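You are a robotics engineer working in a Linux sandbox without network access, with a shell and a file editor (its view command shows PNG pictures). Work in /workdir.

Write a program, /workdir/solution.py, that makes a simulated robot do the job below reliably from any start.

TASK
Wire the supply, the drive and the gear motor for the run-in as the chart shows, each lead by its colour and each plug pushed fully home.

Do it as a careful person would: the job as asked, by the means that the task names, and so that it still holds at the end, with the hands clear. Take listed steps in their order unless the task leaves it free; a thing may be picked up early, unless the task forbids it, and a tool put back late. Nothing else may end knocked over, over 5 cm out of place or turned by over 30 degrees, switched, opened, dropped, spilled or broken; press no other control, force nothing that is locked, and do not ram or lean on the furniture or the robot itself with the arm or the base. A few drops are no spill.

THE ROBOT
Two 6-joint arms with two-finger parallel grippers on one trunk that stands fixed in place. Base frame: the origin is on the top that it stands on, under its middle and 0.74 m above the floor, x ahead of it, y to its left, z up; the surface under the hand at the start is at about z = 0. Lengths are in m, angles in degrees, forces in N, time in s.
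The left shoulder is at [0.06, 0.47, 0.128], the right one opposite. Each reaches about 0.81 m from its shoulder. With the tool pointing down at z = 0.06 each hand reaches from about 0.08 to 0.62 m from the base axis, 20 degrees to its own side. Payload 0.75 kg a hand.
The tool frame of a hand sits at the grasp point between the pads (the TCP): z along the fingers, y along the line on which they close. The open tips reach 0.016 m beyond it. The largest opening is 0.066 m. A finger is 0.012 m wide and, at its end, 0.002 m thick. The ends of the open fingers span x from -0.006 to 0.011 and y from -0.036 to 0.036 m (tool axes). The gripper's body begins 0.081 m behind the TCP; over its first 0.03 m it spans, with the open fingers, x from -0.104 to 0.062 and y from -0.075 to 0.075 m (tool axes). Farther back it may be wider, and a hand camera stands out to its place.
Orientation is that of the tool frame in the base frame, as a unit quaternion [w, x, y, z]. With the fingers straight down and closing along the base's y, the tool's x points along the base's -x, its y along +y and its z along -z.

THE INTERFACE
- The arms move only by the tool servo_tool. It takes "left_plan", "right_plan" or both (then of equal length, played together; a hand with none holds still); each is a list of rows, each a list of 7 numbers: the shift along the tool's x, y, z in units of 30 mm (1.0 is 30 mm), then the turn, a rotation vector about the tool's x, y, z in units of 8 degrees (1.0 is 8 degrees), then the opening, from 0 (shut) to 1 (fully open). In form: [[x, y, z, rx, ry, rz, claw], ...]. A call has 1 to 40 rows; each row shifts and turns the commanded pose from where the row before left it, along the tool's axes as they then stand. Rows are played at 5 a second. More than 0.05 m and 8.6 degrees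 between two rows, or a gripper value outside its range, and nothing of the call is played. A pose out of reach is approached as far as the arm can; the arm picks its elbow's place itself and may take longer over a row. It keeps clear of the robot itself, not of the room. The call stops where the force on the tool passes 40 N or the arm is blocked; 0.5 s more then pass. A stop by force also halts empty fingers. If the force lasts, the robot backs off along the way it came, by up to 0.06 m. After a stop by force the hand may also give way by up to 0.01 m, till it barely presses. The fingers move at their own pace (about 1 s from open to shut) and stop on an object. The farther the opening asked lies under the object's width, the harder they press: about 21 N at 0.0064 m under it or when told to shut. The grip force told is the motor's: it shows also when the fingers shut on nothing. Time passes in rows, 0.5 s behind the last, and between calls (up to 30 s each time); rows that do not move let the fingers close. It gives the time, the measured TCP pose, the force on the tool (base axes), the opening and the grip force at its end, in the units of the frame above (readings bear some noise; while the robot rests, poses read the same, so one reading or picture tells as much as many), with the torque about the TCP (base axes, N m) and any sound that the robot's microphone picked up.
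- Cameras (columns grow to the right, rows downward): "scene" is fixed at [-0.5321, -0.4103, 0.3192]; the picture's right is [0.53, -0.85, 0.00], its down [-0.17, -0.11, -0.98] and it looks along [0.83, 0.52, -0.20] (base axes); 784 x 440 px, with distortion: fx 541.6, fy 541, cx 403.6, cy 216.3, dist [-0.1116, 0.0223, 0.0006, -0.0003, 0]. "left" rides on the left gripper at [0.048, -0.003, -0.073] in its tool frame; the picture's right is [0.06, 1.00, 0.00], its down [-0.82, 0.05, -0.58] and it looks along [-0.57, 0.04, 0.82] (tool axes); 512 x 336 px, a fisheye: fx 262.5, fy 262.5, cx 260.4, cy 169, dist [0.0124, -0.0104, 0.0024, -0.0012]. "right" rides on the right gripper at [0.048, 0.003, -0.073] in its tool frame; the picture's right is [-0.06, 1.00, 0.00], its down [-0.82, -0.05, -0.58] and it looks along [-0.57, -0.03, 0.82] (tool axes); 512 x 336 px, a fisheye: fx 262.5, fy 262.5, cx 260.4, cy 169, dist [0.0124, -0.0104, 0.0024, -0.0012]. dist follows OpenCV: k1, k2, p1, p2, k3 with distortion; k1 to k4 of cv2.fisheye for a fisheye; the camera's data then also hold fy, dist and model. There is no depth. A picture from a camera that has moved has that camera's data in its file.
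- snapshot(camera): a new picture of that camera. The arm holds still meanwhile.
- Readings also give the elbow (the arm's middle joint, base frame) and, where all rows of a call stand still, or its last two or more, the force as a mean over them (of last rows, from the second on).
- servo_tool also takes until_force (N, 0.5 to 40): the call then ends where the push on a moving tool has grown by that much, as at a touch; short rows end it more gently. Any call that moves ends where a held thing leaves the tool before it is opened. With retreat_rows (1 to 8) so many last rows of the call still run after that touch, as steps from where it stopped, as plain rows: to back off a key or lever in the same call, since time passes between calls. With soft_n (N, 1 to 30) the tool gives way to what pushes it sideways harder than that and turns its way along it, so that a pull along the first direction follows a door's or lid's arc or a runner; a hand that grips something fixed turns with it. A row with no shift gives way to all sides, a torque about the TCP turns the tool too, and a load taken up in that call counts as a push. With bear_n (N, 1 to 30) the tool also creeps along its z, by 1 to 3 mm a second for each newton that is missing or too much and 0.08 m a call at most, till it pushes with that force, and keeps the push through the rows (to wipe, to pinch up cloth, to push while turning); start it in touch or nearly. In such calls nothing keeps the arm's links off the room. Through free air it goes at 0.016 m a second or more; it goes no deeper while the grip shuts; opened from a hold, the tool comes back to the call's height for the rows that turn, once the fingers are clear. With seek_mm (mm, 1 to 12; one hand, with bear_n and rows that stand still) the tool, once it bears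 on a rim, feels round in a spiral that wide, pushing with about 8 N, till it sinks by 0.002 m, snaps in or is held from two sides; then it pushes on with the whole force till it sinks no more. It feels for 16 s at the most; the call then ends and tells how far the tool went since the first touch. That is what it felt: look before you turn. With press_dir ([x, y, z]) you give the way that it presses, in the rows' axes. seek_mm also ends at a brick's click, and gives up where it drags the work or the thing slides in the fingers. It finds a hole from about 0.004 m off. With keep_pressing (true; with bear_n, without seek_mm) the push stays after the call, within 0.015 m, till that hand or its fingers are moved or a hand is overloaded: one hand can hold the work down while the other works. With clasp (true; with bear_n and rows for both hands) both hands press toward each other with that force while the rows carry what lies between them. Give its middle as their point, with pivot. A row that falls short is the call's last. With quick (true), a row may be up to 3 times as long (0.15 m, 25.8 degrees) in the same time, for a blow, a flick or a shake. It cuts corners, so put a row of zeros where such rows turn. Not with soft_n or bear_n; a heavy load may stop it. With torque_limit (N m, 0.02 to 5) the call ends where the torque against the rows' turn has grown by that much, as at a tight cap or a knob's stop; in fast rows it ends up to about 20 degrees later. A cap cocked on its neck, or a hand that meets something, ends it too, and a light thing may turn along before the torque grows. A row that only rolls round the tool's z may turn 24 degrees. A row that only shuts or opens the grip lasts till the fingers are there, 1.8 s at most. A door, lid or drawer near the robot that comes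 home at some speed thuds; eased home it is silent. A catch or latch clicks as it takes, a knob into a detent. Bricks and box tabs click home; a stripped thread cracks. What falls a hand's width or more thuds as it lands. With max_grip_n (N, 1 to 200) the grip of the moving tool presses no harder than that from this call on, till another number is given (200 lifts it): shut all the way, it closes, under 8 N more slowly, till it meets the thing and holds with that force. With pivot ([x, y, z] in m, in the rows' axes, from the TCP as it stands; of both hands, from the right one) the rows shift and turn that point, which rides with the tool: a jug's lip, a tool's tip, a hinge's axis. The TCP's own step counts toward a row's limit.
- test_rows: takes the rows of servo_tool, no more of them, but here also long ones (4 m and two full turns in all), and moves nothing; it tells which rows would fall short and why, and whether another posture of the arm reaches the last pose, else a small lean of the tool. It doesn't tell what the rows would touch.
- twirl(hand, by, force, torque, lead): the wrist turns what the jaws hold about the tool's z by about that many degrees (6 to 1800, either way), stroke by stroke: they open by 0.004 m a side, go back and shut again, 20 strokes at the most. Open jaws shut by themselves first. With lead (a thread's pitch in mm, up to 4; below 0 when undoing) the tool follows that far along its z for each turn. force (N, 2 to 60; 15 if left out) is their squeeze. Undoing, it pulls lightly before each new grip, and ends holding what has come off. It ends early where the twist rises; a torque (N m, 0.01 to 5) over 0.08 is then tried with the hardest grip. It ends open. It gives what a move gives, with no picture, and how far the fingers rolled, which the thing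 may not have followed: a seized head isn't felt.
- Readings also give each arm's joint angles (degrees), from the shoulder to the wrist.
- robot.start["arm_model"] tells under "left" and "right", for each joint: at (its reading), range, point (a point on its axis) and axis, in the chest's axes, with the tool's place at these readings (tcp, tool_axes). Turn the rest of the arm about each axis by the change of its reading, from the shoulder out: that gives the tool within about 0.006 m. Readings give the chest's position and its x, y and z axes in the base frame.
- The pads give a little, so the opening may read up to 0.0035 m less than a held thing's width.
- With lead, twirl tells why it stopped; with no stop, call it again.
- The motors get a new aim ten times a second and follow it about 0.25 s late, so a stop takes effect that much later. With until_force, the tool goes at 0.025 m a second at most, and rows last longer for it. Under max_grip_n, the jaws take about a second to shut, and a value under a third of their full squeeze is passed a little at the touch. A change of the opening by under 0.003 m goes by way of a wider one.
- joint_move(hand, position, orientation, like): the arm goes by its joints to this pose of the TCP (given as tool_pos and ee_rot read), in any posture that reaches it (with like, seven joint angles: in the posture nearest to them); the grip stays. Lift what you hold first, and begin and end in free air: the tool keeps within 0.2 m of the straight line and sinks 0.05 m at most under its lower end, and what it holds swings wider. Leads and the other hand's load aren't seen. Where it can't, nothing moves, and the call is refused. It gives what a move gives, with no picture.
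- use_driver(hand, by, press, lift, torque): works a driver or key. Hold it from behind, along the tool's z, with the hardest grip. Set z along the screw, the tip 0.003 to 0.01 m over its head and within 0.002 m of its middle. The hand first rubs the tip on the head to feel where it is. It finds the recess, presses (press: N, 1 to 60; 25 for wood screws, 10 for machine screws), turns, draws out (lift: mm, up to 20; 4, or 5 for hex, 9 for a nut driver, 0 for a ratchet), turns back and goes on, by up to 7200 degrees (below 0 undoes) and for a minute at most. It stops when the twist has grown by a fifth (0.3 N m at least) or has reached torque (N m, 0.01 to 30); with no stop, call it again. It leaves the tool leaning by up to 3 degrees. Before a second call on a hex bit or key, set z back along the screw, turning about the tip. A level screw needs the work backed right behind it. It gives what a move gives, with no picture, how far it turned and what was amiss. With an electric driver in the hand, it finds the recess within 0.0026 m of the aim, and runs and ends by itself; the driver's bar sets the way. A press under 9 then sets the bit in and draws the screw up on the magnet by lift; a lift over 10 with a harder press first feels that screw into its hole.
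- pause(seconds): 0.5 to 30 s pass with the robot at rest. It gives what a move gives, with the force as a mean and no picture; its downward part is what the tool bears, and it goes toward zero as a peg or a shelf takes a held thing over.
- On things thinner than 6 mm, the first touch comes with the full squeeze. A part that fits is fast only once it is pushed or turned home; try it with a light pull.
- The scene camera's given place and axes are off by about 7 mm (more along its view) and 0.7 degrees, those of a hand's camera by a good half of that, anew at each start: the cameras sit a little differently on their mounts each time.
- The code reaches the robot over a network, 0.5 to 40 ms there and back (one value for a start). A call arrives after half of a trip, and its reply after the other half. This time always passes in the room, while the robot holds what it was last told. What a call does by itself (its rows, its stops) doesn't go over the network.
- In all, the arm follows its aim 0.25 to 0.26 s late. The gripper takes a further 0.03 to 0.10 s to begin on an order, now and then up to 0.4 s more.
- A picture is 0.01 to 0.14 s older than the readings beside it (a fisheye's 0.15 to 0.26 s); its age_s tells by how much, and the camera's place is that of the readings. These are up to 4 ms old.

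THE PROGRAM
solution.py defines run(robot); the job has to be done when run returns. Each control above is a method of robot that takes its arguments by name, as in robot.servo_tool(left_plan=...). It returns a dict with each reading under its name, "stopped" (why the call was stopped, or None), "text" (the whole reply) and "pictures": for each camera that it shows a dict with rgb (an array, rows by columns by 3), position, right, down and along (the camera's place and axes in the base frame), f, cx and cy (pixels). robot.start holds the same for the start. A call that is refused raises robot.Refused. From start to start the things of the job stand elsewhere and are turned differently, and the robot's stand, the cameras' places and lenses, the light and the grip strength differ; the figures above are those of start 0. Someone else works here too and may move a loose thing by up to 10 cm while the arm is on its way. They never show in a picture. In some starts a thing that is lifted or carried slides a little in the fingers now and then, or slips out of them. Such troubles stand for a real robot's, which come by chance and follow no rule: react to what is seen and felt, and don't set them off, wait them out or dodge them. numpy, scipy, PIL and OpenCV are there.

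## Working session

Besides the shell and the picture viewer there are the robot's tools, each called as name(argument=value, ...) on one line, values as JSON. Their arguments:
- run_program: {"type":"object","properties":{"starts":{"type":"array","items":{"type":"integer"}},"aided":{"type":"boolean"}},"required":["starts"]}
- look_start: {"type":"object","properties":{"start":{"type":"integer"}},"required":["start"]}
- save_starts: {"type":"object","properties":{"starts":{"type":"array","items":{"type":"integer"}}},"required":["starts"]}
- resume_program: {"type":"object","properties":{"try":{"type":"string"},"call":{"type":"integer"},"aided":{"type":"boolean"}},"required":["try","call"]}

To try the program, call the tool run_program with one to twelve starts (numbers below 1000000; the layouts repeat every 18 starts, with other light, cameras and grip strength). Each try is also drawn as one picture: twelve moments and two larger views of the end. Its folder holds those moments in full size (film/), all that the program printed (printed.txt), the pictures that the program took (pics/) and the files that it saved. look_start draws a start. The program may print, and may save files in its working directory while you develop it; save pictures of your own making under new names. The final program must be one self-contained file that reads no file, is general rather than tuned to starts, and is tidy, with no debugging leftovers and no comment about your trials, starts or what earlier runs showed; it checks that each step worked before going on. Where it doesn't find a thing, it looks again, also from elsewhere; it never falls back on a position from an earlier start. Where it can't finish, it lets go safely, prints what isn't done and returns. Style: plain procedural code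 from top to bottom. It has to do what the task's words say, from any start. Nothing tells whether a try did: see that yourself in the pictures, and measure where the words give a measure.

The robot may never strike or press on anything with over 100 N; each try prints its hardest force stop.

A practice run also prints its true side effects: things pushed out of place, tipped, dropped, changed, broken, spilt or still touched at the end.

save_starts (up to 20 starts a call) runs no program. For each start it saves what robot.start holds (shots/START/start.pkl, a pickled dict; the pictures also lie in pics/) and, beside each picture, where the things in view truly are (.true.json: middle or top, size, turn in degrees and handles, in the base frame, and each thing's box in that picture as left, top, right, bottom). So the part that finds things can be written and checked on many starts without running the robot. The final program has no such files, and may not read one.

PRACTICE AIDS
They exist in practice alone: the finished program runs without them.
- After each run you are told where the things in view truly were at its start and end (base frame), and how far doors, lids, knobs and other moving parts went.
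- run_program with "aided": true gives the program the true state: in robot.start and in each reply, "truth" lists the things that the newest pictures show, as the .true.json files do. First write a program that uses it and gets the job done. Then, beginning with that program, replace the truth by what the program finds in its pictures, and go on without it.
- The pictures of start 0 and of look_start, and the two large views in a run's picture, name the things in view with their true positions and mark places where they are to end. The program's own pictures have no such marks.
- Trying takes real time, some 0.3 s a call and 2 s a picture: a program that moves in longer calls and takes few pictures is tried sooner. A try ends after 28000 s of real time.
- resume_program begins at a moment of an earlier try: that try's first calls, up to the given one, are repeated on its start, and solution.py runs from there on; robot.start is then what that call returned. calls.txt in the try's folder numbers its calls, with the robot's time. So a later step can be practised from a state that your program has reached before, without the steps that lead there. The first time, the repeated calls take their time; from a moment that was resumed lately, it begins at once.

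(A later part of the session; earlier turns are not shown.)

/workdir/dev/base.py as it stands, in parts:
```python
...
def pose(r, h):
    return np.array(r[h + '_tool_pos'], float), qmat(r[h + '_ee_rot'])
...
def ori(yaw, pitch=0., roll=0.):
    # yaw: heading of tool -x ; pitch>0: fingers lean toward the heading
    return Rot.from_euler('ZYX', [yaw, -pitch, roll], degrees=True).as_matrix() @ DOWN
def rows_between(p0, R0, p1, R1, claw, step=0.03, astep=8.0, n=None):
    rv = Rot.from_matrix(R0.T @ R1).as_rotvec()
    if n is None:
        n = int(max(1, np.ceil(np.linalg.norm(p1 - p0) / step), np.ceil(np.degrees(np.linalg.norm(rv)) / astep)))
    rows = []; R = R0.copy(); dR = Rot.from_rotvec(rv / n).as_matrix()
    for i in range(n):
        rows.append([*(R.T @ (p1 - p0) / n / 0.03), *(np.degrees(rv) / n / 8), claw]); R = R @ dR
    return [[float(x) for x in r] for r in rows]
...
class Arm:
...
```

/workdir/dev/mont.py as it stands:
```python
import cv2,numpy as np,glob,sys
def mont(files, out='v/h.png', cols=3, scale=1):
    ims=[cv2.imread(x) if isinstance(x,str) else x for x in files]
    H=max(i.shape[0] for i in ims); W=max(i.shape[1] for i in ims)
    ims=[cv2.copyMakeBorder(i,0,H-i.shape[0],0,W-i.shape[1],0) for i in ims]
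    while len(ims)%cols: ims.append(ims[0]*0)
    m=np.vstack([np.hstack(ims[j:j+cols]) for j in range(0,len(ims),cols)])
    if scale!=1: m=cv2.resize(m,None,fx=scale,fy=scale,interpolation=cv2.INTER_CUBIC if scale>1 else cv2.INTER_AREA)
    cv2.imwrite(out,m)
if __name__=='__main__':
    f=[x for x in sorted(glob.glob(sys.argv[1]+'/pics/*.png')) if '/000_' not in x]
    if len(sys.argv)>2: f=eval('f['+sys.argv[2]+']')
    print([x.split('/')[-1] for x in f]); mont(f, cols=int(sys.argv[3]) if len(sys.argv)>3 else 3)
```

```bash
cd /workdir; cat > dev/kin.py <<'EOF'
import numpy as np
from scipy.spatial.transform import Rotation as Rot
SIDE = {'left': 1.0, 'right': -1.0}
def rx(a):
    c, s = np.cos(a), np.sin(a); return np.array([[1, 0, 0], [0, c, -s], [0, s, c]])
def ry(a):
    c, s = np.cos(a), np.sin(a); return np.array([[c, 0, s], [0, 1, 0], [-s, 0, c]])
def rz(a):
    c, s = np.cos(a), np.sin(a); return np.array([[c, -s, 0], [s, c, 0], [0, 0, 1]])
FLANGE = np.array([[0., 0, 1], [0, 1, 0], [-1, 0, 0]])
def fk(h, q):
    s = SIDE[h]; a = np.radians(q)
    R1 = rz(-s * a[0]); R2 = R1 @ ry(a[1]); R3 = R2 @ ry(a[2] - np.pi / 2)
    e = np.array([0.06, s * 0.47, 0.1281]) + R2 @ [0.06, 0, 0.3]
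    w = e + R3 @ [0.3, 0, 0]
    R = R3 @ rx(-s * a[3]) @ ry(a[4]) @ rx(-s * a[5]) @ FLANGE
    return w + 0.1997 * R[:, 2], R, e, w
def ik(h, p, R):
    s = SIDE[h]
    d = p - 0.1997 * R[:, 2] - [0.06, s * 0.47, 0.1281]
    yaw = np.arctan2(d[1], d[0]); r = np.hypot(d[0], d[1]); L = np.linalg.norm(d); U = np.hypot(0.06, 0.3)
    if L > U + 0.3 - 1e-4: return None
    up = np.arctan2(d[2], r) + np.arccos((U * U + L * L - 0.09) / (2 * U * L))
    a1 = np.pi / 2 - up - np.arctan2(0.06, 0.3)
    a2 = np.arctan2(U * np.sin(up) - d[2], r - U * np.cos(up)) - a1 + np.pi / 2
    M = (rz(yaw) @ ry(a1 + a2 - np.pi / 2)).T @ R @ FLANGE.T
    a4 = np.arccos(np.clip(M[0, 0], -1, 1)); a3 = np.arctan2(M[1, 0], -M[2, 0]); a5 = np.arctan2(M[0, 1], M[0, 2])
    return np.degrees([-s * yaw, a1, a2, -s * a3, a4, -s * a5])
EOF
python3 - <<'EOF'
import pickle,numpy as np,sys
sys.path.insert(0,'dev')
from base import *; from kin import *
Ll,Rl,sn=pickle.load(open('runs/004_start0/log.pkl','rb'))
for h,L in(('left',Ll[:4]),('right',Rl[:7])):
    for p,R,r in L:
        q=np.delete(r[h+'_joint angles'],2)
        print(h,q,(ik(h,*pose(r,h))-q).round(2), 'cmd-meas',(ik(h,p,R)-q).round(2))
import matplotlib
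EOF
python3 - <<'EOF'
import pickle,numpy as np,sys
sys.path.insert(0,'/workdir/dev')
from base import *; from kin import *
Ll,Rl,sn=pickle.load(open('/workdir/runs/004_start0/log.pkl','rb'))
q0=None
for p,R,r in Ll[4:101:2]:
    q=np.delete(r['left_joint angles'],2); qc=ik('left',p,R)
    if q0 is None: q0=qc
    print((qc-q0).round(2),(qc-q).round(1))
EOF
```

```text
left [73.2  7.  78.4 -0.2 95.8 73.1] [ 0.07 -0.05  0.16 -0.06 -0.07  0.03] cmd-meas [ 0.24 -1.72  0.89  0.2  -0.37  0.34]
left [ 73.6   6.6  79.   -0.3  95.6 163.1] [-0.02 -0.13  0.15  0.03 -0.03  0.05] cmd-meas [-0.16 -1.32  0.29  0.3  -0.17  0.34]
left [ 73.6   6.5  79.   -0.3  95.6 163.6] [-0.01 -0.05  0.09  0.03  0.04  0.13] cmd-meas [-0.16 -1.22  0.29  0.3  -0.17 -0.16]
left [73.6  6.4 79.  -0.3 95.6 74.2] [ 0.04 -0.04  0.15 -0.02 -0.01 -0.02] cmd-meas [-0.16 -1.12  0.29  0.3  -0.17 -0.76]
right [ 71.6 -13.2  98.5  -0.4  95.2  71.9] [ 0.06 -0.06  0.06  0.   -0.02 -0.05] cmd-meas [-0.03 -0.78  0.51  0.4  -0.23 -0.33]
right [ 63.6 -20.7 125.5  37.7  33.5 -51.2] [ 0.01 -0.09  0.16  0.19 -0.09 -0.21] cmd-meas [-0.48  0.9   0.23  1.11  0.05 -0.68]
right [ 72.3 -14.5 111.   -0.6  83.1  71.8] [ 0.09 -0.07  0.15 -0.1  -0.14  0.21] cmd-meas [-0.73  0.67 -0.65  0.6   0.38 -0.23]
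right [ 75.6 -18.1 130.4  -0.6  68.  165.6] [-0.03 -0.02  0.06 -0.04  0.02  0.05] cmd-meas [-0.22 -0.87  0.41  0.6   0.16 -0.22]
right [ 80.9 -11.1 140.4  -0.8  49.7 171.4] [-0.11 -0.07  0.14  0.13  0.04 -0.02] cmd-meas [-0.08  0.43  0.64  0.8  -0.07 -0.58]
right [ 81.2 -10.7 140.6  -0.7  49.5  81.9] [-0.08 -0.05  0.03 -0.1   0.07  0.08] cmd-meas [-0.34  0.21  0.26  0.7   0.13 -1.04]
right [ 83.7 -13.6 131.5  -0.9  63.  174.2] [-0.08 -0.09  0.16  0.06 -0.08 -0.19] cmd-meas [-0.54 -0.83 -0.56  0.9   0.49 -1.04]
[0. 0. 0. 0. 0. 0.] [ 0.1  1.  -0.1  0.3 -0.2 -0.1]
[-0.5   0.19 -0.31  0.    0.12 -0.5 ] [-0.2  0.8 -0.4  0.3 -0.1 -0.5]
[-1.    0.39 -0.63  0.    0.24 -1.  ] [-0.1  0.7 -0.4  0.3 -0.2 -0.4]
[-1.5   0.59 -0.95  0.    0.36 -1.5 ] [-0.3  0.7 -0.3  0.3 -0.  -0.6]
[-2.    0.8  -1.29  0.    0.49 -2.  ] [-0.2  0.8 -0.5  0.3  0.  -0.5]
[-1.5   0.59 -0.95  0.    0.36 -1.5 ] [ 0.2  0.5 -0.   0.3 -0.1 -0. ]
[-1.    0.39 -0.63  0.    0.24 -1.  ] [ 0.1  0.2  0.3  0.3 -0.3 -0.1]
[-0.5   0.19 -0.31  0.    0.12 -0.5 ] [ 0.3  0.   0.4  0.3 -0.3 -0. ]
[0. 0. 0. 0. 0. 0.] [ 0.3 -0.1  0.5  0.3 -0.4  0.1]
[ 0.51 -0.19  0.3   0.   -0.11  0.51] [ 0.2 -0.3  0.5  0.3 -0.4 -0.1]
[ 1.01 -0.36  0.58  0.   -0.22  1.01] [ 0.2 -0.5  0.6  0.3 -0.4 -0.1]
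[ 1.52 -0.54  0.86  0.   -0.32  1.52] [ 0.2 -0.7  0.5  0.3 -0.4 -0.1]
[ 2.04 -0.7   1.13  0.   -0.42  2.04] [ 0.2 -0.8  0.6  0.3 -0.4 -0.1]
[ 1.52 -0.54  0.86  0.   -0.32  1.52] [-0.3 -0.6  0.3  0.3 -0.3 -0.6]
[ 1.01 -0.36  0.58  0.   -0.22  1.01] [-0.1 -0.4  0.   0.3 -0.2 -0.4]
[ 0.51 -0.19  0.3   0.   -0.11  0.51] [-0.2 -0.2 -0.2  0.3 -0.2 -0.5]
[0. 0. 0. 0. 0. 0.] [-0.1 -0.  -0.2  0.3 -0.2 -0.5]
[-0.15 -0.66  1.05  0.   -0.39 -0.15] [-0.2 -0.7  0.7  0.3 -0.5 -0.6]
[-0.29 -1.31  2.09  0.   -0.78 -0.29] [-0.1 -1.4  0.5  0.3 -0.5 -0.4]
[-0.44 -1.96  3.12  0.   -1.16 -0.44] [-0.1 -1.6  0.8  0.3 -0.5 -0.4]
[-0.6  -2.61  4.14  0.   -1.53 -0.6 ] [-0.1 -1.6  0.7  0.4 -0.5 -0.4]
[-0.44 -1.96  3.12  0.   -1.16 -0.44] [ 0.  -0.8 -0.3  0.4 -0.1 -0.3]
[-0.29 -1.31  2.09  0.   -0.78 -0.29] [ 0.2 -0.2 -0.5  0.4  0.  -0.1]
[-0.15 -0.66  1.05  0.   -0.39 -0.15] [ 0.   0.5 -0.4  0.4 -0.1 -0.2]
[0. 0. 0. 0. 0. 0.] [ 0.1  0.7 -0.4  0.4 -0.1 -0.1]
[ 0.14  0.66 -1.06  0.    0.4   0.14] [ 0.1  0.6 -0.2  0.4 -0.1 -0.1]
[ 0.28  1.33 -2.14  0.    0.82  0.28] [ 0.1  0.6 -0.5  0.4  0.1 -0.1]
[ 0.42  2.   -3.23  0.    1.24  0.42] [ 0.1  0.7 -0.4  0.4  0.  -0.1]
[ 0.56  2.67 -4.34  0.    1.67  0.56] [ 0.1  0.6 -0.4  0.4 -0.  -0.1]
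[ 0.42  2.   -3.23  0.    1.24  0.42] [-0.  -0.1  0.7  0.4 -0.5 -0.2]
[ 0.28  1.33 -2.14  0.    0.82  0.28] [-0.2 -0.7  0.8  0.4 -0.6 -0.4]
[ 0.14  0.66 -1.06  0.    0.4   0.14] [-0.3 -1.4  0.9  0.4 -0.6 -0.5]
[0. 0. 0. 0. 0. 0.] [-0.1 -1.6  0.7  0.4 -0.5 -0.4]
[ 0.   -0.31 -0.34  0.    0.65  0.  ] [-0.1 -1.7  0.4  0.4 -0.1 -0.4]
[ 0.   -0.62 -0.68  0.    1.3   0.  ] [-0.1 -1.6  0.1  0.4 -0.2 -0.4]
[ 0.   -0.92 -1.04  0.    1.96  0.  ] [-0.1 -1.7 -0.2  0.4 -0.  -0.4]
[ 0.   -1.21 -1.41  0.    2.62  0.  ] [-0.1 -1.6 -0.3  0.4 -0.1 -0.4]
[ 0.   -0.92 -1.04  0.    1.96  0.  ] [-0.1 -1.2  0.1  0.4 -0.3 -0.4]
[ 0.   -0.62 -0.68  0.    1.3   0.  ] [-0.1 -0.9  0.4  0.4 -0.6 -0.4]
[ 0.   -0.31 -0.34  0.    0.65  0.  ] [-0.1 -0.6  0.6  0.4 -0.5 -0.4]
[0. 0. 0. 0. 0. 0.] [-0.1 -0.2  0.6  0.4 -0.5 -0.4]
[ 0.    0.32  0.33  0.   -0.65  0.  ] [-0.1  0.1  0.6  0.4 -0.4 -0.4]
[ 0.    0.65  0.64  0.   -1.29  0.  ] [-0.1  0.4  0.6  0.4 -0.5 -0.4]
[ 0.    0.99  0.95  0.   -1.94  0.  ] [-0.1  0.6  0.4  0.4 -0.3 -0.4]
[ 0.    1.33  1.24  0.   -2.58  0.  ] [-0.   0.6  0.5  0.4 -0.4 -0.4]
[ 0.    0.99  0.95  0.   -1.94  0.  ] [-0.   0.1  0.2  0.4  0.1 -0.4]
[ 0.    0.65  0.64  0.   -1.29  0.  ] [-0.  -0.2 -0.1  0.4  0.  -0.4]
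[ 0.    0.32  0.33  0.   -0.65  0.  ] [-0.  -0.5 -0.3  0.4  0.1 -0.4]
[0. 0. 0. 0. 0. 0.] [-0.  -0.8 -0.3  0.4  0.  -0.4]Traceback (most recent call last):
  File "<stdin>", line 9, in <module>
ModuleNotFoundError: No module named 'matplotlib'
```

```bash
cd /workdir; python3 - <<'EOF'
import sys; sys.path.insert(0,'dev')
from mont import *
def crop(f,x,y,w=128,h=100,g=1.5):
    im=cv2.imread(f)[y:y+h,x:x+w]
    return cv2.resize(np.clip(im*g,0,255).astype(np.uint8),None,fx=4,fy=4,interpolation=cv2.INTER_CUBIC)
a='runs/003_start0/pics/';b='runs/004_start0/pics/'
mont([crop(a+'022_left.png',180,150),crop(a+'022_left.png',260,150),crop(a+'026_left.png',190,45),crop(a+'033_left.png',205,100),crop(b+'132_right.png',195,90),crop(b+'135_right.png',170,95),crop(b+'142_right.png',110,50),crop(b+'132_right.png',40,25),crop(a+'026_left.png',240,160)])
EOF
```

```text
(no output)
```

View /workdir/v/h.png

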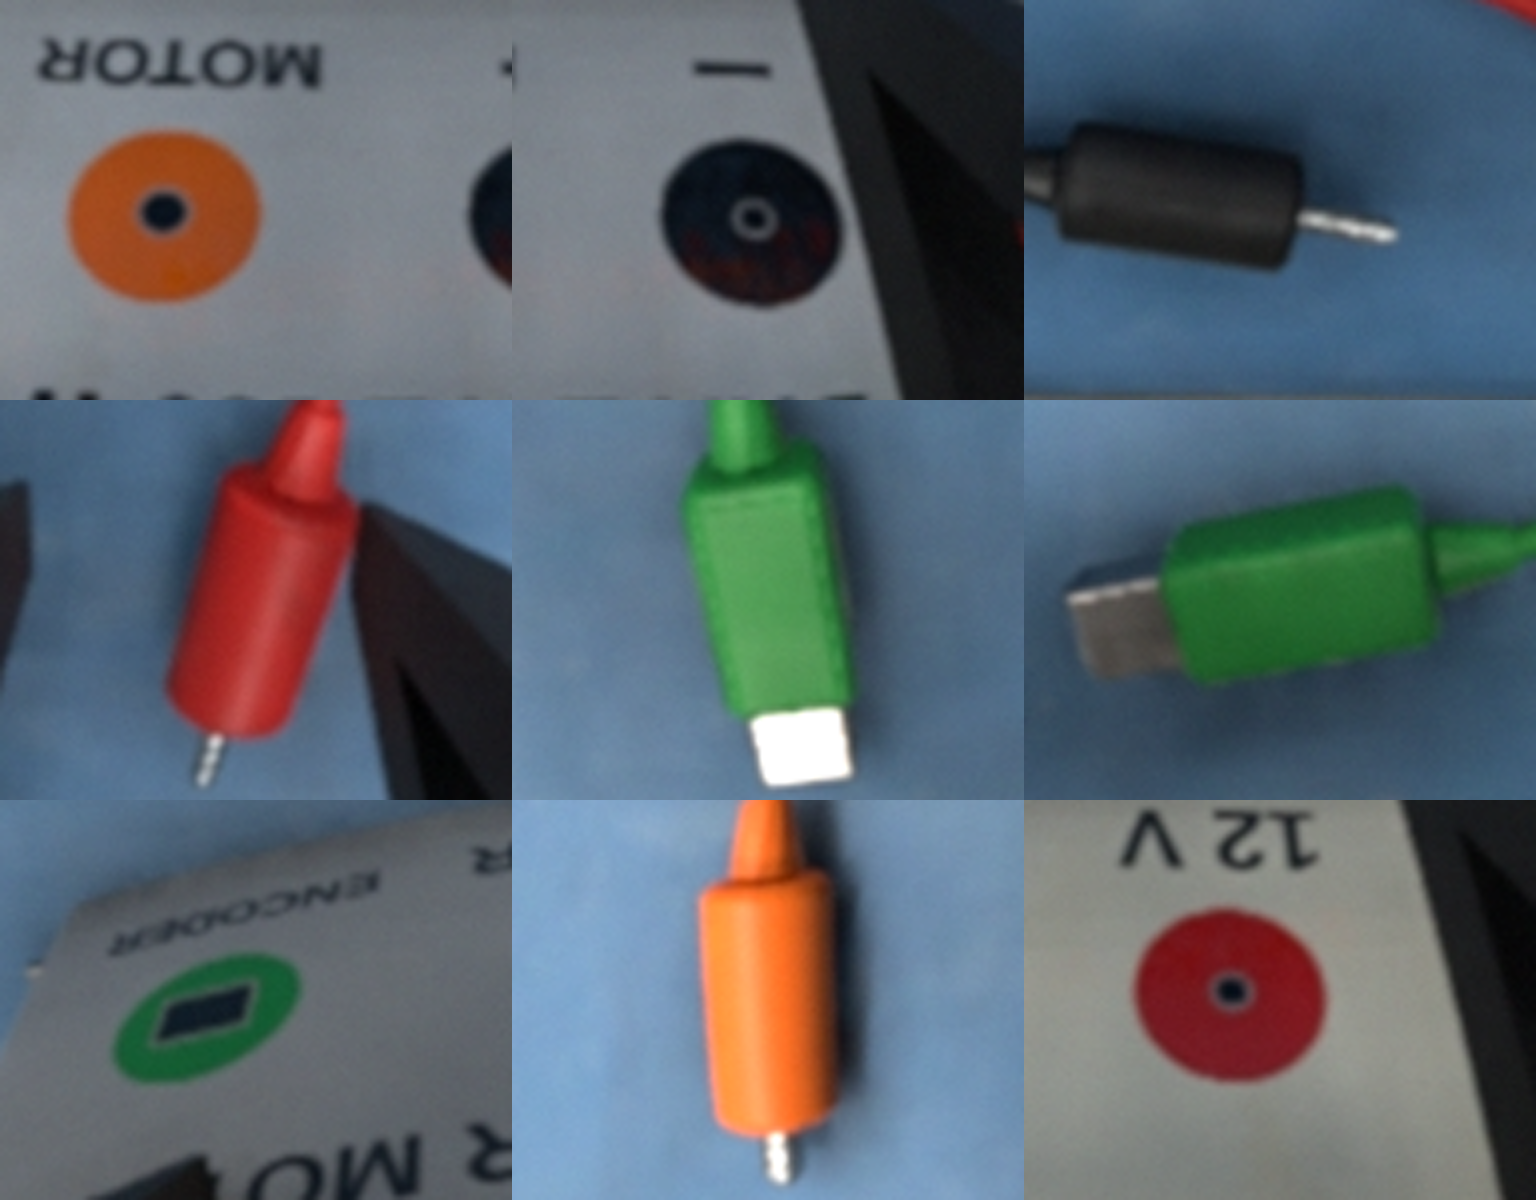

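```bash
cd /workdir; cat > dev/e3.py <<'EOF'
def run(robot):
    L = Arm(robot, 'left'); Rr = Arm(robot, 'right')
    snaps = []
    rng = np.random.default_rng(1)
    def snap(A):
        s = robot.snapshot(camera=A.h); snaps.append((A.h, s['pictures'][A.h], {k: v for k, v in A.r.items() if k != 'pictures'}, A.p, A.R, s.get('truth')))
    def go(A, p, R, **kw):
        q = ik(A.h, np.array(p), R)
        if q is None or abs(q[5]) > 170 or q[4] < 10: print('skip', p); return
        t = robot.test_rows(**{A.h + '_plan': rows_between(A.p, A.R, np.array(p), R, 1)})['text']
        if 'every row' not in t: print(p, t); return
        A.go(p, R, hold=2, **kw); snap(A)
    Rr.go([0.2,-0.3,0.28], ori(0)); L.go([0.2,0.3,0.28], ori(0))
    for A, s in ((L, 1), (Rr, -1)):
        go(A, [0.16, s*0.22, 0.2], ori(0, 10))
        go(A, [0.17, s*0.1, 0.18], ori(0, 10))
        for y in (0.22, 0.12, 0.05, 0.0, -0.04):
            for k in range(3):
                go(A, [0.17 + rng.uniform(-.015, .005), s*y + rng.uniform(-.02, .02), rng.uniform(0.05, 0.1)], ori(rng.uniform(-25, 25), rng.uniform(-5, 20), rng.uniform(-10, 10)))
        go(A, [0.15, s*0.05, 0.12], ori(s*45))
        go(A, [0.14, s*0.1, 0.1], ori(s*90))
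        go(A, [0.12, s*0.2, 0.1], ori(s*90))
        go(A, [0.14, s*0.2, 0.1], ori(-s*60))
        go(A, [0.17, s*0.1, 0.2], ori(-s*60))
        A.go([0.2,s*0.3,0.28], ori(0))
    pickle.dump(snaps, open('log.pkl', 'wb'))
EOF
cat dev/base.py dev/kin.py dev/e3.py > solution.py
```

```text
(no output)
```

run_program(starts=[0,1,2], aided=true)

```text
start 0: the program ran to its end; ended at 91 s after 136 calls; force stops 0; side effects: none; picture: runs/005_start0/film.png
truly, at the start (base frame, m): red lead middle [0.143, 0.141, 0.003]; red plug middle [0.181, 0.318, 0.008], turned -11.0 degrees; red plug middle [0.112, -0.037, 0.008], turned 176.0 degrees; black lead middle [0.174, 0.03, 0.003]; black plug middle [0.19, 0.207, 0.008], turned -12.0 degrees; black plug middle [0.183, -0.149, 0.008], turned -175.0 degrees; orange lead middle [0.082, -0.028, 0.007]; orange plug middle [0.082, 0.145, 0.008], turned -176.0 degrees; orange plug middle [0.027, -0.196, 0.008], turned 172.0 degrees; green lead middle [0.073, -0.065, 0.003]; green plug middle [0.046, 0.112, 0.008], turned 8.0 degrees; green plug middle [0.097, -0.241, 0.008], turned -178.0 degrees; wiring chart middle [0.516, -0.015, 0.142], turned -109.0 degrees
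truly, at the end (base frame, m): red lead middle [0.143, 0.141, 0.003]; red plug middle [0.181, 0.318, 0.008], turned -11.0 degrees; red plug middle [0.112, -0.037, 0.008], turned 176.0 degrees; black lead middle [0.174, 0.03, 0.003]; black plug middle [0.19, 0.207, 0.008], turned -12.0 degrees; black plug middle [0.183, -0.149, 0.008], turned -175.0 degrees; orange lead middle [0.082, -0.028, 0.007]; orange plug middle [0.082, 0.145, 0.008], turned -176.0 degrees; orange plug middle [0.027, -0.196, 0.008], turned 172.0 degrees; green lead middle [0.073, -0.065, 0.003]; green plug middle [0.046, 0.112, 0.008], turned 8.0 degrees; green plug middle [0.097, -0.241, 0.008], turned -178.0 degrees

start 1: the program ran to its end; ended at 91 s after 136 calls; force stops 0; side effects: none; picture: runs/005_start1/film.png
truly, at the start (base frame, m): red lead middle [0.087, -0.011, 0.003]; red plug middle [0.064, 0.168, 0.008], turned 8.0 degrees; red plug middle [0.111, -0.189, 0.008], turned -173.0 degrees; black lead middle [0.19, -0.056, 0.003]; black plug middle [0.187, 0.123, 0.008], turned 0.0 degrees; black plug middle [0.194, -0.234, 0.008], turned 180.0 degrees; orange lead middle [0.135, -0.107, 0.003]; orange plug middle [0.141, 0.07, 0.008], turned -2.0 degrees; orange plug middle [0.13, -0.285, 0.008], turned 178.0 degrees; green lead middle [0.18, -0.176, 0.004]; green plug middle [0.218, -0.001, 0.008], turned -14.0 degrees; green plug middle [0.153, -0.353, 0.008], turned 172.0 degrees; wiring chart middle [0.491, -0.075, 0.142], turned -107.0 degrees
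truly, at the end (base frame, m): red lead middle [0.087, -0.011, 0.003]; red plug middle [0.064, 0.168, 0.008], turned 8.0 degrees; red plug middle [0.111, -0.189, 0.008], turned -173.0 degrees; black lead middle [0.19, -0.056, 0.003]; black plug middle [0.187, 0.123, 0.008], turned 0.0 degrees; black plug middle [0.194, -0.234, 0.008], turned 180.0 degrees; orange lead middle [0.135, -0.107, 0.003]; orange plug middle [0.141, 0.07, 0.008], turned -2.0 degrees; orange plug middle [0.13, -0.285, 0.008], turned 178.0 degrees; green lead middle [0.18, -0.176, 0.004]; green plug middle [0.218, -0.001, 0.008], turned -14.0 degrees; green plug middle [0.153, -0.353, 0.008], turned 172.0 degrees; wiring chart middle [0.491, -0.075, 0.142], turned -107.0 degrees

start 2: the program ran to its end; ended at 96 s after 136 calls; force stops 0; side effects: none; picture: runs/005_start2/film.png
truly, at the start (base frame, m): red lead middle [0.116, 0.096, 0.003]; red plug middle [0.114, 0.276, 0.008], turned 1.0 degrees; red plug middle [0.119, -0.084, 0.008], turned -179.0 degrees; black lead middle [0.184, 0.038, 0.003]; black plug middle [0.168, 0.216, 0.008], turned 3.0 degrees; black plug middle [0.215, -0.14, 0.008], turned -168.0 degrees; orange lead middle [0.17, -0.096, 0.003]; orange plug middle [0.149, 0.081, 0.008], turned 7.0 degrees; orange plug middle [0.192, -0.273, 0.008], turned -173.0 degrees; green lead middle [0.044, 0.033, 0.003]; green plug middle [0.06, 0.211, 0.008], turned -5.0 degrees; green plug middle [0.027, -0.146, 0.008], turned 175.0 degrees; wiring chart middle [0.542, -0.04, 0.142], turned -101.0 degrees
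truly, at the end (base frame, m): red lead middle [0.116, 0.096, 0.003]; red plug middle [0.114, 0.276, 0.008], turned 1.0 degrees; red plug middle [0.119, -0.084, 0.008], turned -179.0 degrees; black lead middle [0.184, 0.038, 0.003]; black plug middle [0.168, 0.216, 0.008], turned 3.0 degrees; black plug middle [0.215, -0.14, 0.008], turned -168.0 degrees; orange lead middle [0.17, -0.096, 0.003]; orange plug middle [0.149, 0.081, 0.008], turned 7.0 degrees; orange plug middle [0.192, -0.273, 0.008], turned -173.0 degrees; green lead middle [0.044, 0.033, 0.003]; green plug middle [0.06, 0.211, 0.008], turned -5.0 degrees; green plug middle [0.027, -0.146, 0.008], turned 175.0 degrees
```

```bash
cd /workdir; cat > dev/cam.py <<'EOF'
import numpy as np, cv2
from scipy import ndimage as ndi
def cam_R(pic):
    u, _, vt = np.linalg.svd(np.array([pic['right'], pic['down'], pic['along']]).T); return u @ vt
def project(pic, X):
    k = pic['dist']; r = np.hypot(X[..., 0], X[..., 1]) + 1e-12
    t = np.arctan2(r, X[..., 2]); t2 = t * t
    s = t * (1 + t2 * (k[0] + t2 * (k[1] + t2 * (k[2] + t2 * k[3])))) / r
    return np.stack([pic['cx'] + pic['f'] * s * X[..., 0], pic['cy'] + pic['fy'] * s * X[..., 1]], -1)
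def rays(pic, uv):
    k = pic['dist']; x = (uv[..., 0] - pic['cx']) / pic['f']; y = (uv[..., 1] - pic['cy']) / pic['fy']
    d = np.hypot(x, y) + 1e-12; t = d.copy()
    for _ in range(5):
        t2 = t * t; t = d / (1 + t2 * (k[0] + t2 * (k[1] + t2 * (k[2] + t2 * k[3]))))
    return np.stack([np.sin(t) * x / d, np.sin(t) * y / d, np.cos(t)], -1)
def sample(img, uv):
    sh = uv.shape[:-1]; m = uv.reshape(1, -1, 2).astype(np.float32)
    if img.ndim == 2: return ndi.map_coordinates(img, [uv[..., 1], uv[..., 0]], order=1, mode='nearest')
    return np.stack([ndi.map_coordinates(img[..., c], [uv[..., 1], uv[..., 0]], order=1, mode='nearest') for c in range(img.shape[2])], -1)
EOF
cat > dev/discs0.py <<'EOF'
import sys,pickle; sys.path.insert(0,'/workdir/dev')
from base import *; from cam import *; from kin import *; from mont import mont
def masks(rgb):
    f=cv2.GaussianBlur(rgb.astype(np.float32),(0,0),0.8); R,G,B=f[...,0],f[...,1],f[...,2]
    return {'red':(R>35)&(G<0.34*R)&(B<0.55*R),'orange':(R>45)&(G>=0.34*R)&(G<0.66*R)&(B<0.45*R),'green':(G>30)&(R<0.55*G)&(B<0.8*G),'black':(f.max(2)<42)}
def find(pic):
    out=[]; img=pic['rgb'].astype(np.float32)
    for col,m in masks(pic['rgb']).items():
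        m=ndi.binary_fill_holes(m); lab,n=ndi.label(m)
        for i,sl in enumerate(ndi.find_objects(lab)):
            mm=lab[sl]==i+1
            if not 100<mm.sum()<6000: continue
            ys,xs=np.nonzero(mm); P=np.c_[xs+sl[1].start,ys+sl[0].start].astype(float); c=P.mean(0); C=np.cov(P.T)
            w,V=np.linalg.eigh(C)
            if w[0]<6 or abs(mm.sum()/(4*np.pi*np.sqrt(w.prod()))-1)>0.03: continue
            a=np.linspace(0,2*np.pi,48,endpoint=False); u=np.c_[np.cos(a),np.sin(a)]
            E=c+(u*2*np.sqrt(w))@V.T; N=(u/np.sqrt(w))@V.T; N/=np.linalg.norm(N,axis=1)[:,None]
            if E.min()<5 or E[:,0].max()>506 or E[:,1].max()>330: continue
            t=np.arange(-4,4.01,0.25); S=sample(img,E[:,None]+N[:,None]*t[None,:,None])
            i0=S[:,:4].mean(1); o=S[:,-4:].mean(1); d=o-i0
            al=((S-i0[:,None])*d[:,None]).sum(2)/(d*d).sum(1)[:,None]
            off=4-np.trapezoid(al,t,axis=1)
            E=E+N*off[:,None]
            el=cv2.fitEllipse(E.astype(np.float32)); th=np.radians(el[2]); Q=(E-el[0])@np.array([[np.cos(th),-np.sin(th)],[np.sin(th),np.cos(th)]])/(np.array(el[1])/2)
            res=(np.linalg.norm(Q,axis=1)-1)*np.mean(el[1])/2
            if res.std()<0.25: out.append((col,np.array(el[0]),E,res.std()))
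    return out
if __name__=='__main__':
    for st in (0,1,2):
        S=pickle.load(open(f'/workdir/runs/005_start{st}/log.pkl','rb')); D=[];ims=[]
        for h,pic,r,p,R,tr in S:
            d=find(pic); D.append(d); im=pic['rgb'][...,::-1].copy()
            for col,c,E,s in d:
                cv2.polylines(im,[np.int32(E*16)],True,(255,255,0),2,shift=4)
            ims.append(im)
        pickle.dump(D,open(f'/workdir/runs/005_start{st}/discs.pkl','wb'))
        print([len(d) for d in D], np.mean([x[3] for d in D for x in d]))
        if st==1: mont(ims[:24],cols=6,scale=0.5)
EOF
python3 dev/discs0.py
```

```text
[1, 2, 2, 1, 2, 2, 2, 0, 4, 2, 1, 3, 2, 2, 3, 2, 3, 4, 1, 1, 1, 0, 1, 2, 2, 1, 1, 1, 0, 1, 1, 2, 2, 2, 1, 3, 4, 2, 2, 2, 1, 1, 1, 0] 0.10461705830880837
[1, 2, 1, 2, 2, 1, 1, 2, 3, 1, 1, 2, 2, 1, 2, 2, 1, 4, 0, 2, 1, 0, 0, 0, 1, 0, 1, 1, 1, 2, 2, 2, 2, 2, 2, 3, 2, 2, 2, 2, 1, 0, 3, 0] 0.10989611613514651
[2, 2, 1, 2, 2, 1, 1, 2, 3, 1, 1, 2, 2, 1, 2, 2, 2, 3, 0, 2, 2, 0, 0, 0, 1, 1, 1, 2, 1, 1, 2, 1, 2, 2, 2, 2, 1, 2, 2, 1, 0, 0, 2, 0] 0.10581722180757779
```

View /workdir/v/h.png

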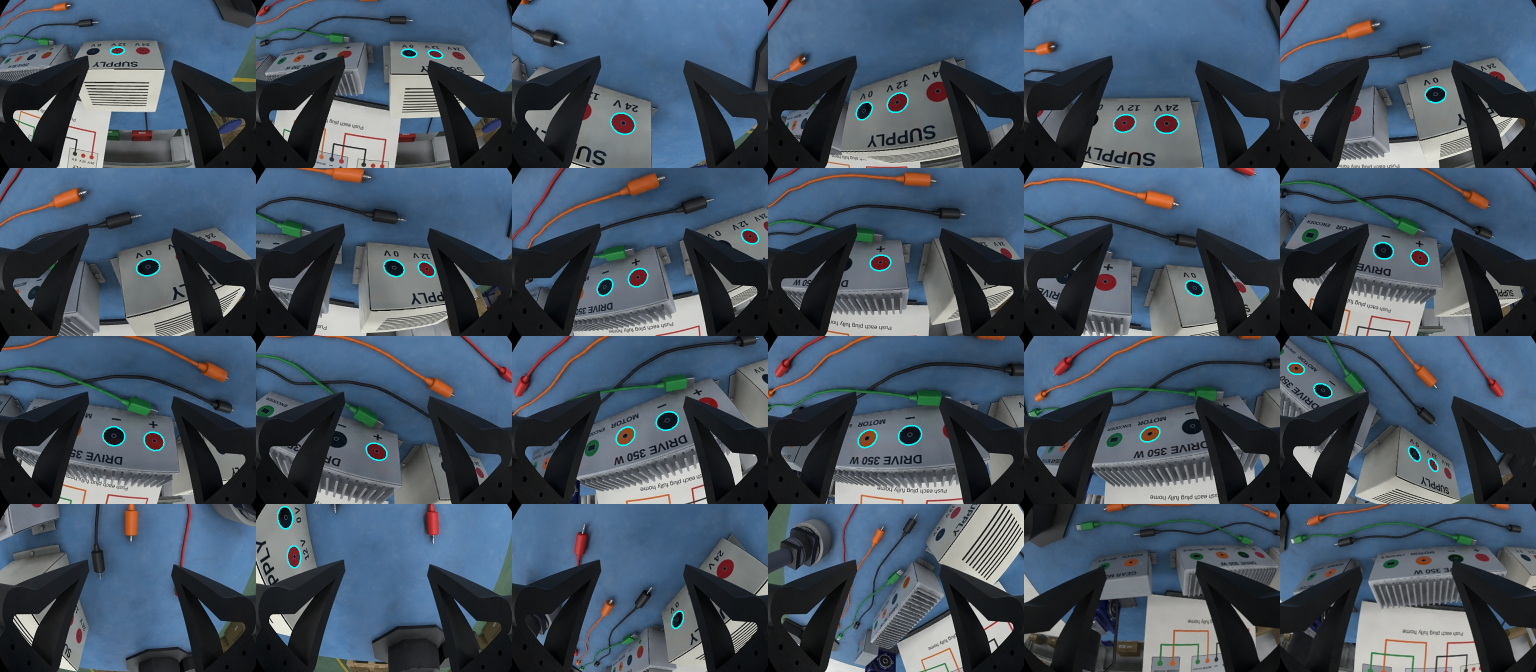

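```bash
cd /workdir; cat > dev/ba0.py <<'EOF'
import sys,pickle; sys.path.insert(0,'/workdir/dev')
from base import *; from cam import *; from kin import *
for st in (0,1,2):
    S=pickle.load(open(f'/workdir/runs/005_start{st}/log.pkl','rb')); D=pickle.load(open(f'/workdir/runs/005_start{st}/discs.pkl','rb'))
    out=[]
    for (h,pic,r,p,R,tr),d in zip(S,D):
        for col,c,E,s in d:
            v=rays(pic,E); m=v.mean(0); m/=np.linalg.norm(m); w=np.linalg.eigvalsh(np.cov((v/(v@m)[:,None]).T,bias=True))
            dist=0.0115/np.sqrt(2*w[2]); X=pic['position']+cam_R(pic)@m*dist
            out.append((col,h,*X))
    for col in ('red','black','orange','green'):
      for h in ('left','right'):
        P=np.array([o[2:] for o in out if o[0]==col and o[1]==h])
        if not len(P): continue
        P=P[np.argsort(P[:,1])]; g=np.split(P,np.nonzero(np.diff(P[:,1])>0.015)[0]+1)
        print(st,col,h,[(len(x),x.mean(0).round(3).tolist(),(x.std(0)*1000).round(0).tolist()) for x in g])
    h,pic,r,p,R,tr=S[0]; pm,Rm=pose(r,h); print(Rm.T@(pic['position']-pm), (Rm.T@cam_R(pic)).T.ravel())
    h,pic,r,p,R,tr=S[-1]; pm,Rm=pose(r,h); print(Rm.T@(pic['position']-pm), (Rm.T@cam_R(pic)).T.ravel())
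EOF
python3 dev/ba0.py
```

```text
0 red left [(12, [0.222, 0.066, 0.057], [3.0, 7.0, 2.0]), (2, [0.222, 0.238, 0.056], [1.0, 0.0, 1.0]), (4, [0.22, 0.276, 0.054], [3.0, 5.0, 3.0])]
0 red right [(5, [0.221, 0.063, 0.062], [2.0, 5.0, 4.0])]
0 black left [(5, [0.22, 0.016, 0.057], [2.0, 5.0, 1.0]), (7, [0.222, 0.184, 0.059], [3.0, 10.0, 4.0])]
0 black right [(9, [0.224, 0.014, 0.064], [3.0, 8.0, 4.0]), (1, [0.218, 0.167, 0.059], [0.0, 0.0, 0.0])]
0 orange left [(7, [0.221, -0.035, 0.058], [2.0, 5.0, 2.0])]
0 orange right [(6, [0.227, -0.218, 0.07], [4.0, 7.0, 5.0]), (5, [0.226, -0.035, 0.064], [1.0, 5.0, 2.0])]
0 green left [(4, [0.223, -0.083, 0.059], [2.0, 5.0, 2.0])]
0 green right [(2, [0.232, -0.271, 0.07], [4.0, 1.0, 3.0]), (5, [0.226, -0.091, 0.069], [3.0, 5.0, 5.0])]
[ 0.0485 -0.0029 -0.0737] [ 0.0605  0.9982  0.0005 -0.8172  0.0498 -0.5742 -0.5732  0.0344  0.8187]
[ 0.0474  0.0026 -0.0729] [-0.0592  0.9982 -0.0015 -0.8179 -0.0494 -0.5733 -0.5723 -0.0327  0.8194]
1 red left [(5, [0.214, 0.025, 0.061], [2.0, 7.0, 2.0]), (8, [0.214, 0.189, 0.064], [5.0, 10.0, 5.0]), (2, [0.215, 0.243, 0.06], [1.0, 2.0, 1.0])]
1 red right [(8, [0.213, 0.023, 0.069], [2.0, 7.0, 4.0]), (1, [0.209, 0.168, 0.065], [0.0, 0.0, 0.0])]
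1 black left [(6, [0.217, -0.02, 0.061], [3.0, 6.0, 3.0]), (9, [0.216, 0.143, 0.065], [4.0, 12.0, 4.0])]
1 black right [(8, [0.215, -0.022, 0.068], [2.0, 8.0, 3.0])]
1 orange left [(4, [0.221, -0.07, 0.062], [4.0, 3.0, 2.0])]
1 orange right [(3, [0.221, -0.259, 0.071], [2.0, 3.0, 2.0]), (1, [0.215, -0.106, 0.073], [0.0, 0.0, 0.0]), (5, [0.216, -0.075, 0.071], [3.0, 5.0, 2.0])]
1 green right [(1, [0.217, -0.154, 0.074], [0.0, 0.0, 0.0]), (4, [0.215, -0.132, 0.069], [1.0, 5.0, 1.0])]
[ 0.0482 -0.0025 -0.0738] [ 0.0597  0.9982  0.0015 -0.8152  0.0496 -0.5771 -0.5761  0.0332  0.8167]
[ 0.0479  0.0028 -0.0728] [-0.059   0.9983  0.0018 -0.8159 -0.0472 -0.5763 -0.5752 -0.0355  0.8172]
2 red left [(5, [0.225, 0.023, 0.068], [2.0, 5.0, 2.0]), (3, [0.223, 0.176, 0.071], [3.0, 2.0, 2.0]), (4, [0.229, 0.2, 0.07], [3.0, 2.0, 7.0]), (5, [0.226, 0.241, 0.072], [3.0, 6.0, 7.0])]
2 red right [(7, [0.208, 0.04, 0.059], [3.0, 6.0, 5.0])]
2 black left [(6, [0.226, -0.022, 0.068], [3.0, 6.0, 2.0]), (9, [0.227, 0.143, 0.07], [2.0, 11.0, 4.0])]
2 black right [(6, [0.213, -0.006, 0.056], [3.0, 7.0, 3.0])]
2 orange left [(3, [0.227, -0.074, 0.066], [0.0, 2.0, 2.0])]
2 orange right [(4, [0.22, -0.238, 0.058], [6.0, 5.0, 2.0]), (1, [0.205, -0.087, 0.068], [0.0, 0.0, 0.0]), (3, [0.214, -0.062, 0.058], [2.0, 1.0, 2.0])]
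2 green left [(1, [0.23, -0.123, 0.066], [0.0, 0.0, 0.0])]
2 green right [(1, [0.21, -0.137, 0.068], [0.0, 0.0, 0.0]), (4, [0.214, -0.116, 0.059], [3.0, 5.0, 1.0])]
[ 0.0479 -0.0037 -0.0737] [ 0.0595  0.9982 -0.0003 -0.8162  0.0485 -0.5758 -0.5747  0.0345  0.8176]
[ 0.0476  0.0033 -0.0728] [-0.0617  0.9981  0.0011 -0.8154 -0.0497 -0.5767 -0.5756 -0.0365  0.8169]
```

```bash
cd /workdir; cat > dev/ba1.py <<'EOF'
import sys,pickle; sys.path.insert(0,'/workdir/dev')
from base import *; from cam import *; from kin import *
from scipy.optimize import least_squares
from scipy.sparse import lil_matrix
BOX={0:['red','red','black'],1:['red','black','orange','green'],2:['orange','green']}
init={0:[(0.245,0.235),(0.245,-0.01),(0.25,-0.245)],1:[(0.24,0.19),(0.24,-0.048),(0.245,-0.285)],2:[(0.25,0.195),(0.245,-0.04),(0.245,-0.265)]}
V=[]
for st in (0,1,2):
    S=pickle.load(open(f'/workdir/runs/005_start{st}/log.pkl','rb')); D=pickle.load(open(f'/workdir/runs/005_start{st}/discs.pkl','rb'))
    for (h,pic,r,p,R,tr),d in zip(S,D):
        obs=[]
        for col,c,E,s in d:
            v=rays(pic,E); m=v.mean(0); m/=np.linalg.norm(m); w=np.linalg.eigvalsh(np.cov((v/(v@m)[:,None]).T,bias=True))
            X=pic['position']+cam_R(pic)@m*0.0135/np.sqrt(2*w[2])
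            best=min((abs(init[st][b][1]-(i-(len(BOX[b])-1)/2)*0.05-X[1]),b,i) for b in BOX for i in range(len(BOX[b])) if BOX[b][i]==col)
            if best[0]<0.03: obs.append((best[1],best[2],v[::4],X))
        if obs:
            pm,Rm=pose(r,h); q=ik(h,pm,Rm); qq=np.delete(r[h+'_joint angles'],2); q=(q+qq)/2
            V.append(dict(st=st,h=h,pic=pic,obs=obs,q=q,lag=ik(h,p,R)-q,ct=Rm.T@(pic['position']-pm),cR=Rm.T@cam_R(pic),r=r))
print(len(V))
def unpack(x):
    return x[:8],x[8:8+27].reshape(3,3,3),x[35:35+6*12].reshape(3,2,12),x[107:107+12],x[119:].reshape(-1,6)
def torque(h,q):
    p,R,e,w=fk(h,q); S=np.array([0.06,SIDE[h]*0.47,0.128]); a=rz(-SIDE[h]*np.radians(q[0]))[:,0]
    g=w+0.07*R[:,2]
    return np.array([0,((w-S)@a+0.5*(e-S)@a)/0.4,(w-e)@a/0.3,0,R[:,2]@a,0])
def campose(v,arm,sh,dq):
    p,R,_,_=fk(v['h'],v['q']+arm[:6]+dq+sh[:6]*torque(v['h'],v['q']))
    return p+R@(v['ct']+arm[6:9]*1e-3), R@v['cR']@Rot.from_rotvec(np.radians(arm[9:])).as_matrix()
def res(x,sig):
    g,boxes,arms,sh,dq=unpack(x); out=[]
    for k,v in enumerate(V):
        c,Rc=campose(v,arms[v['st'],int(v['h']=='right')],sh,dq[k])
        for b,i,ray,X in v['obs']:
            bx,by,a=boxes[v['st'],b]; n=np.array([np.cos(a),np.sin(a),0]); u=np.array([np.sin(a),-np.cos(a),0])
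            C=np.array([bx,by,g[4+b]])+u*(i-(len(BOX[b])-1)/2)*g[1+b]
            d=ray@Rc.T; t=((C-c)@n)/(d@n); P=c+d*t[:,None]-C
            out.append((np.linalg.norm(P,axis=1)-g[0])/t*262/0.2)
        out.append(dq[k]/sig)
    out.append((arms/np.array([2]*6+[2.5]*3+[0.4]*3)).ravel()); out.append(sh/2)
    return np.concatenate(out)
x0=np.r_[0.0135,.05,.05,.05,.045,.045,.045,0,np.array([[[*init[s][b],0] for b in range(3)] for s in range(3)]).ravel(),np.zeros(72+12+6*len(V))]
n=len(res(x0,1)); J=lil_matrix((n,len(x0)),dtype=int); row=0
for k,v in enumerate(V):
    m=len(v['obs'])*12+6; J[row:row+m,:8]=1; J[row:row+m,8+9*v['st']:17+9*v['st']]=1; a=35+12*(2*v['st']+int(v['h']=='right')); J[row:row+m,a:a+12]=1; J[row:row+m,107:119]=1; J[row:row+m,119+6*k:125+6*k]=1; row+=m
for i in range(84): J[row+i,35+i]=1
from scipy.optimize._numdiff import approx_derivative, group_columns
grp=group_columns(J)
x=x0
for sig in (0.05,0.3):
  for it in range(12):
    r=res(x,sig); A=approx_derivative(lambda y:res(y,sig),x,method='2-point',abs_step=1e-6,sparsity=(J,grp)).toarray()
    w=1/np.sqrt(1+(r/(3 if it>4 else 300))**2)
    x=x-np.linalg.solve((A*w[:,None]).T@(A*w[:,None])+1e-6*np.eye(len(x)),(A*w[:,None]).T@(r*w))*(0.5 if it<3 else 1)
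  g,boxes,arms,sh,dq=unpack(x); r=res(x,sig)
  print('sig',sig,'rms',r.std(),np.median(abs(r))); print(g*1000); print(boxes.reshape(3,-1)); print(arms.reshape(6,-1).round(2)); print(sh); print(dq.std(0))
lag=np.array([v['lag'] for v in V])
print([np.corrcoef(lag[:,j],dq[:,j])[0,1].round(2) for j in range(6)])
pickle.dump((x,V),open('/workdir/dev/ba1.pkl','wb'))
EOF
time python3 dev/ba1.py
```

```text
114
sig 0.05 rms 2.9413031313808657 0.8126994189190642
[13.486  49.9251 54.3221 58.1464 50.2966 48.7561 48.4436  0.    ]
[[ 0.2288  0.2473  0.009   0.23   -0.0033 -0.0056  0.2329 -0.2431 -0.0037]
 [ 0.2355  0.1919 -0.0011  0.2364 -0.0559 -0.007   0.2352 -0.2951 -0.0071]
 [ 0.2383  0.187  -0.0153  0.2352 -0.0603 -0.0306  0.2286 -0.3    -0.0347]]
[[ -0.36   0.29  -0.02   1.05   1.21  -1.75   4.8    3.59 -10.89  -0.19  -0.09  -0.11]
 [ -0.22  -0.13  -1.26   3.69   0.14   1.9    2.89   4.58   4.69   0.41   0.27   0.18]
 [ -0.11  -0.03  -0.23  -0.18   0.08  -4.17  -0.63   0.84  -1.49  -0.4   -0.16   0.01]
 [ -0.3    0.4   -0.69   0.82   0.45   3.24  -2.15   5.     8.    -0.41  -0.34  -0.19]
 [ -0.09   0.3   -0.54   2.15  -1.07  -4.15   3.35   3.84   2.04  -0.3   -0.16  -0.03]
 [ -1.68  -0.51  -0.01   1.92   2.98   6.13  -2.61   1.67  -3.07   0.21  -0.59  -0.26]]
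[ 0.     -0.1067  0.271   0.      0.0955  0.      0.      0.      0.      0.      0.      0.    ]
[0.1806 0.1984 0.1368 0.1153 0.1092 0.042 ]
sig 0.3 rms 2.298038682757753 0.6420391466338845
[13.3517 49.5042 52.9783 57.4241 53.1472 52.6121 53.8053  0.    ]
[[ 0.2285  0.243  -0.0097  0.2241 -0.0047 -0.0234  0.2296 -0.244  -0.0153]
 [ 0.234   0.1963  0.0083  0.2359 -0.0482  0.0026  0.2345 -0.2827 -0.0096]
 [ 0.2321  0.1928 -0.0168  0.228  -0.0524 -0.0211  0.2236 -0.2882 -0.0262]]
[[-0.03 -0.66 -0.75  1.19  2.37 -2.68  4.35  2.45 -5.68 -0.11 -0.04  0.01]
 [ 0.42  0.17 -1.85  3.4   0.7   3.49  1.    2.02  0.02  1.09  0.47  0.41]
 [-0.34 -1.04  0.28 -0.12  0.68 -3.97 -0.19  0.97 -0.37 -0.49 -0.31 -0.09]
 [-0.41  1.4  -2.07  0.62  0.49  2.94 -0.85  5.9   2.14 -0.26 -0.48 -0.29]
 [ 0.63 -1.23  1.06  2.04 -1.06 -3.51  2.52  4.14  1.16 -0.18 -0.3  -0.16]
 [-1.39  0.26 -1.93  2.65  4.27  5.56  1.52  1.77 -3.67 -0.56 -0.28 -0.09]]
[0.     0.0728 0.2673 0.     0.2359 0.     0.     0.     0.     0.     0.     0.    ]
[0.5486 0.4609 0.4288 0.8186 0.2828 0.9067]
[np.float64(0.0), np.float64(0.05), np.float64(-0.01), np.float64(0.05), np.float64(0.09), np.float64(-0.06)]
real	1m0.994s
user	1m4.301s
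sys	0m0.989s
```

```bash
cd /workdir; cat > dev/ba2.py <<'EOF'
import sys,pickle; sys.path.insert(0,'/workdir/dev')
from base import *; from cam import *; from kin import *
from scipy.optimize import least_squares
x,V=pickle.load(open('/workdir/dev/ba1.pkl','rb'))
out={}
for v in V:
    Rc=cam_R(v['pic']); c=v['pic']['position']
    for o1 in v['obs']:
        for o2 in v['obs']:
            if o1[0]==o2[0] and o2[1]>o1[1]:
                def f(y):
                    Rf=Rot.from_rotvec(y[3:6]).as_matrix(); n=Rf[:,0]; u=-Rf[:,1]; r=[]
                    for o,C,rad in((o1,y[:3],0.0135),(o2,y[:3]+u*y[6],0.0135)):
                        d=o[2]@Rc.T; t=((C-c)@n)/(d@n); r.append((np.linalg.norm(c+d*t[:,None]-C,axis=1)-rad)/t*262)
                    return np.concatenate(r)
                s=least_squares(f,np.r_[o1[3],0,0,0,0.05])
                out.setdefault((o1[0],o1[1],o2[1]),[]).append((v['st'],v['h'][0],round(s.x[6]*1000,1),round(s.fun.std(),2),np.degrees(s.x[3:6]).round(1).tolist()))
for k in sorted(out):
    print(k,len(out[k]),np.median([o[2] for o in out[k]]),np.median([o[3] for o in out[k]]))
    if k in((1,0,1),(2,0,1)):
        for o in out[k]: print('    ',o[0],o[1],o[2],o[3],o[4])
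EOF
time python3 dev/ba2.py
```

```text
(0, 0, 1) 4 50.2 0.08499999999999999
(0, 0, 2) 2 99.85 0.15
(0, 1, 2) 10 49.9 0.1
(1, 0, 1) 27 51.8 0.09
     0 l 52.7 0.08 [-1.2, -0.2, 0.5]
     0 l 52.6 0.11 [-1.0, -0.7, 1.4]
     0 l 53.3 0.21 [-1.6, -0.4, 0.4]
     0 l 52.6 0.08 [-1.1, -0.9, 1.2]
     0 r 52.4 0.12 [-2.0, -3.9, 3.3]
     0 r 52.5 0.09 [-2.0, -3.8, 3.2]
     0 r 52.4 0.07 [-2.1, -3.8, 2.5]
     0 r 52.3 0.07 [-2.0, -3.1, 3.1]
     0 r 52.7 0.09 [-2.3, -3.3, 3.0]
     1 l 51.4 0.11 [-0.7, 0.3, 4.0]
     1 l 51.8 0.12 [-1.0, 0.1, 4.1]
     1 l 51.6 0.14 [-1.0, 0.6, 4.2]
     1 r 51.8 0.17 [0.1, -1.8, 3.4]
     1 r 51.6 0.07 [-0.3, -1.7, 3.0]
     1 r 51.7 0.09 [0.5, -1.5, 3.5]
     1 r 51.7 0.07 [0.1, -1.9, 3.3]
     1 r 51.9 0.08 [0.3, -1.4, 3.3]
     1 r 51.8 0.05 [0.1, -1.3, 3.0]
     1 r 51.9 0.12 [-0.5, -0.8, 3.4]
     2 l 51.8 0.07 [0.9, -1.6, 2.6]
     2 l 51.8 0.13 [0.3, -2.2, 2.7]
     2 l 51.8 0.09 [0.4, -1.9, 2.7]
     2 r 51.7 0.09 [1.8, -2.6, 6.7]
     2 r 51.6 0.12 [2.4, -3.5, 6.3]
     2 r 51.8 0.1 [2.0, -3.6, 6.3]
     2 r 51.8 0.08 [1.7, -2.7, 6.4]
     2 r 51.8 0.09 [1.1, -1.9, 7.5]
(1, 0, 2) 8 109.75 0.095
(1, 0, 3) 3 166.2 0.11
(1, 1, 2) 14 56.0 0.10500000000000001
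(1, 1, 3) 1 113.6 0.28
(1, 2, 3) 11 55.9 0.12
(2, 0, 1) 1 58.2 0.24
     0 r 58.2 0.24 [-2.2, -2.7, 4.2]
real	0m2.200s
user	0m2.028s
sys	0m0.202s
```

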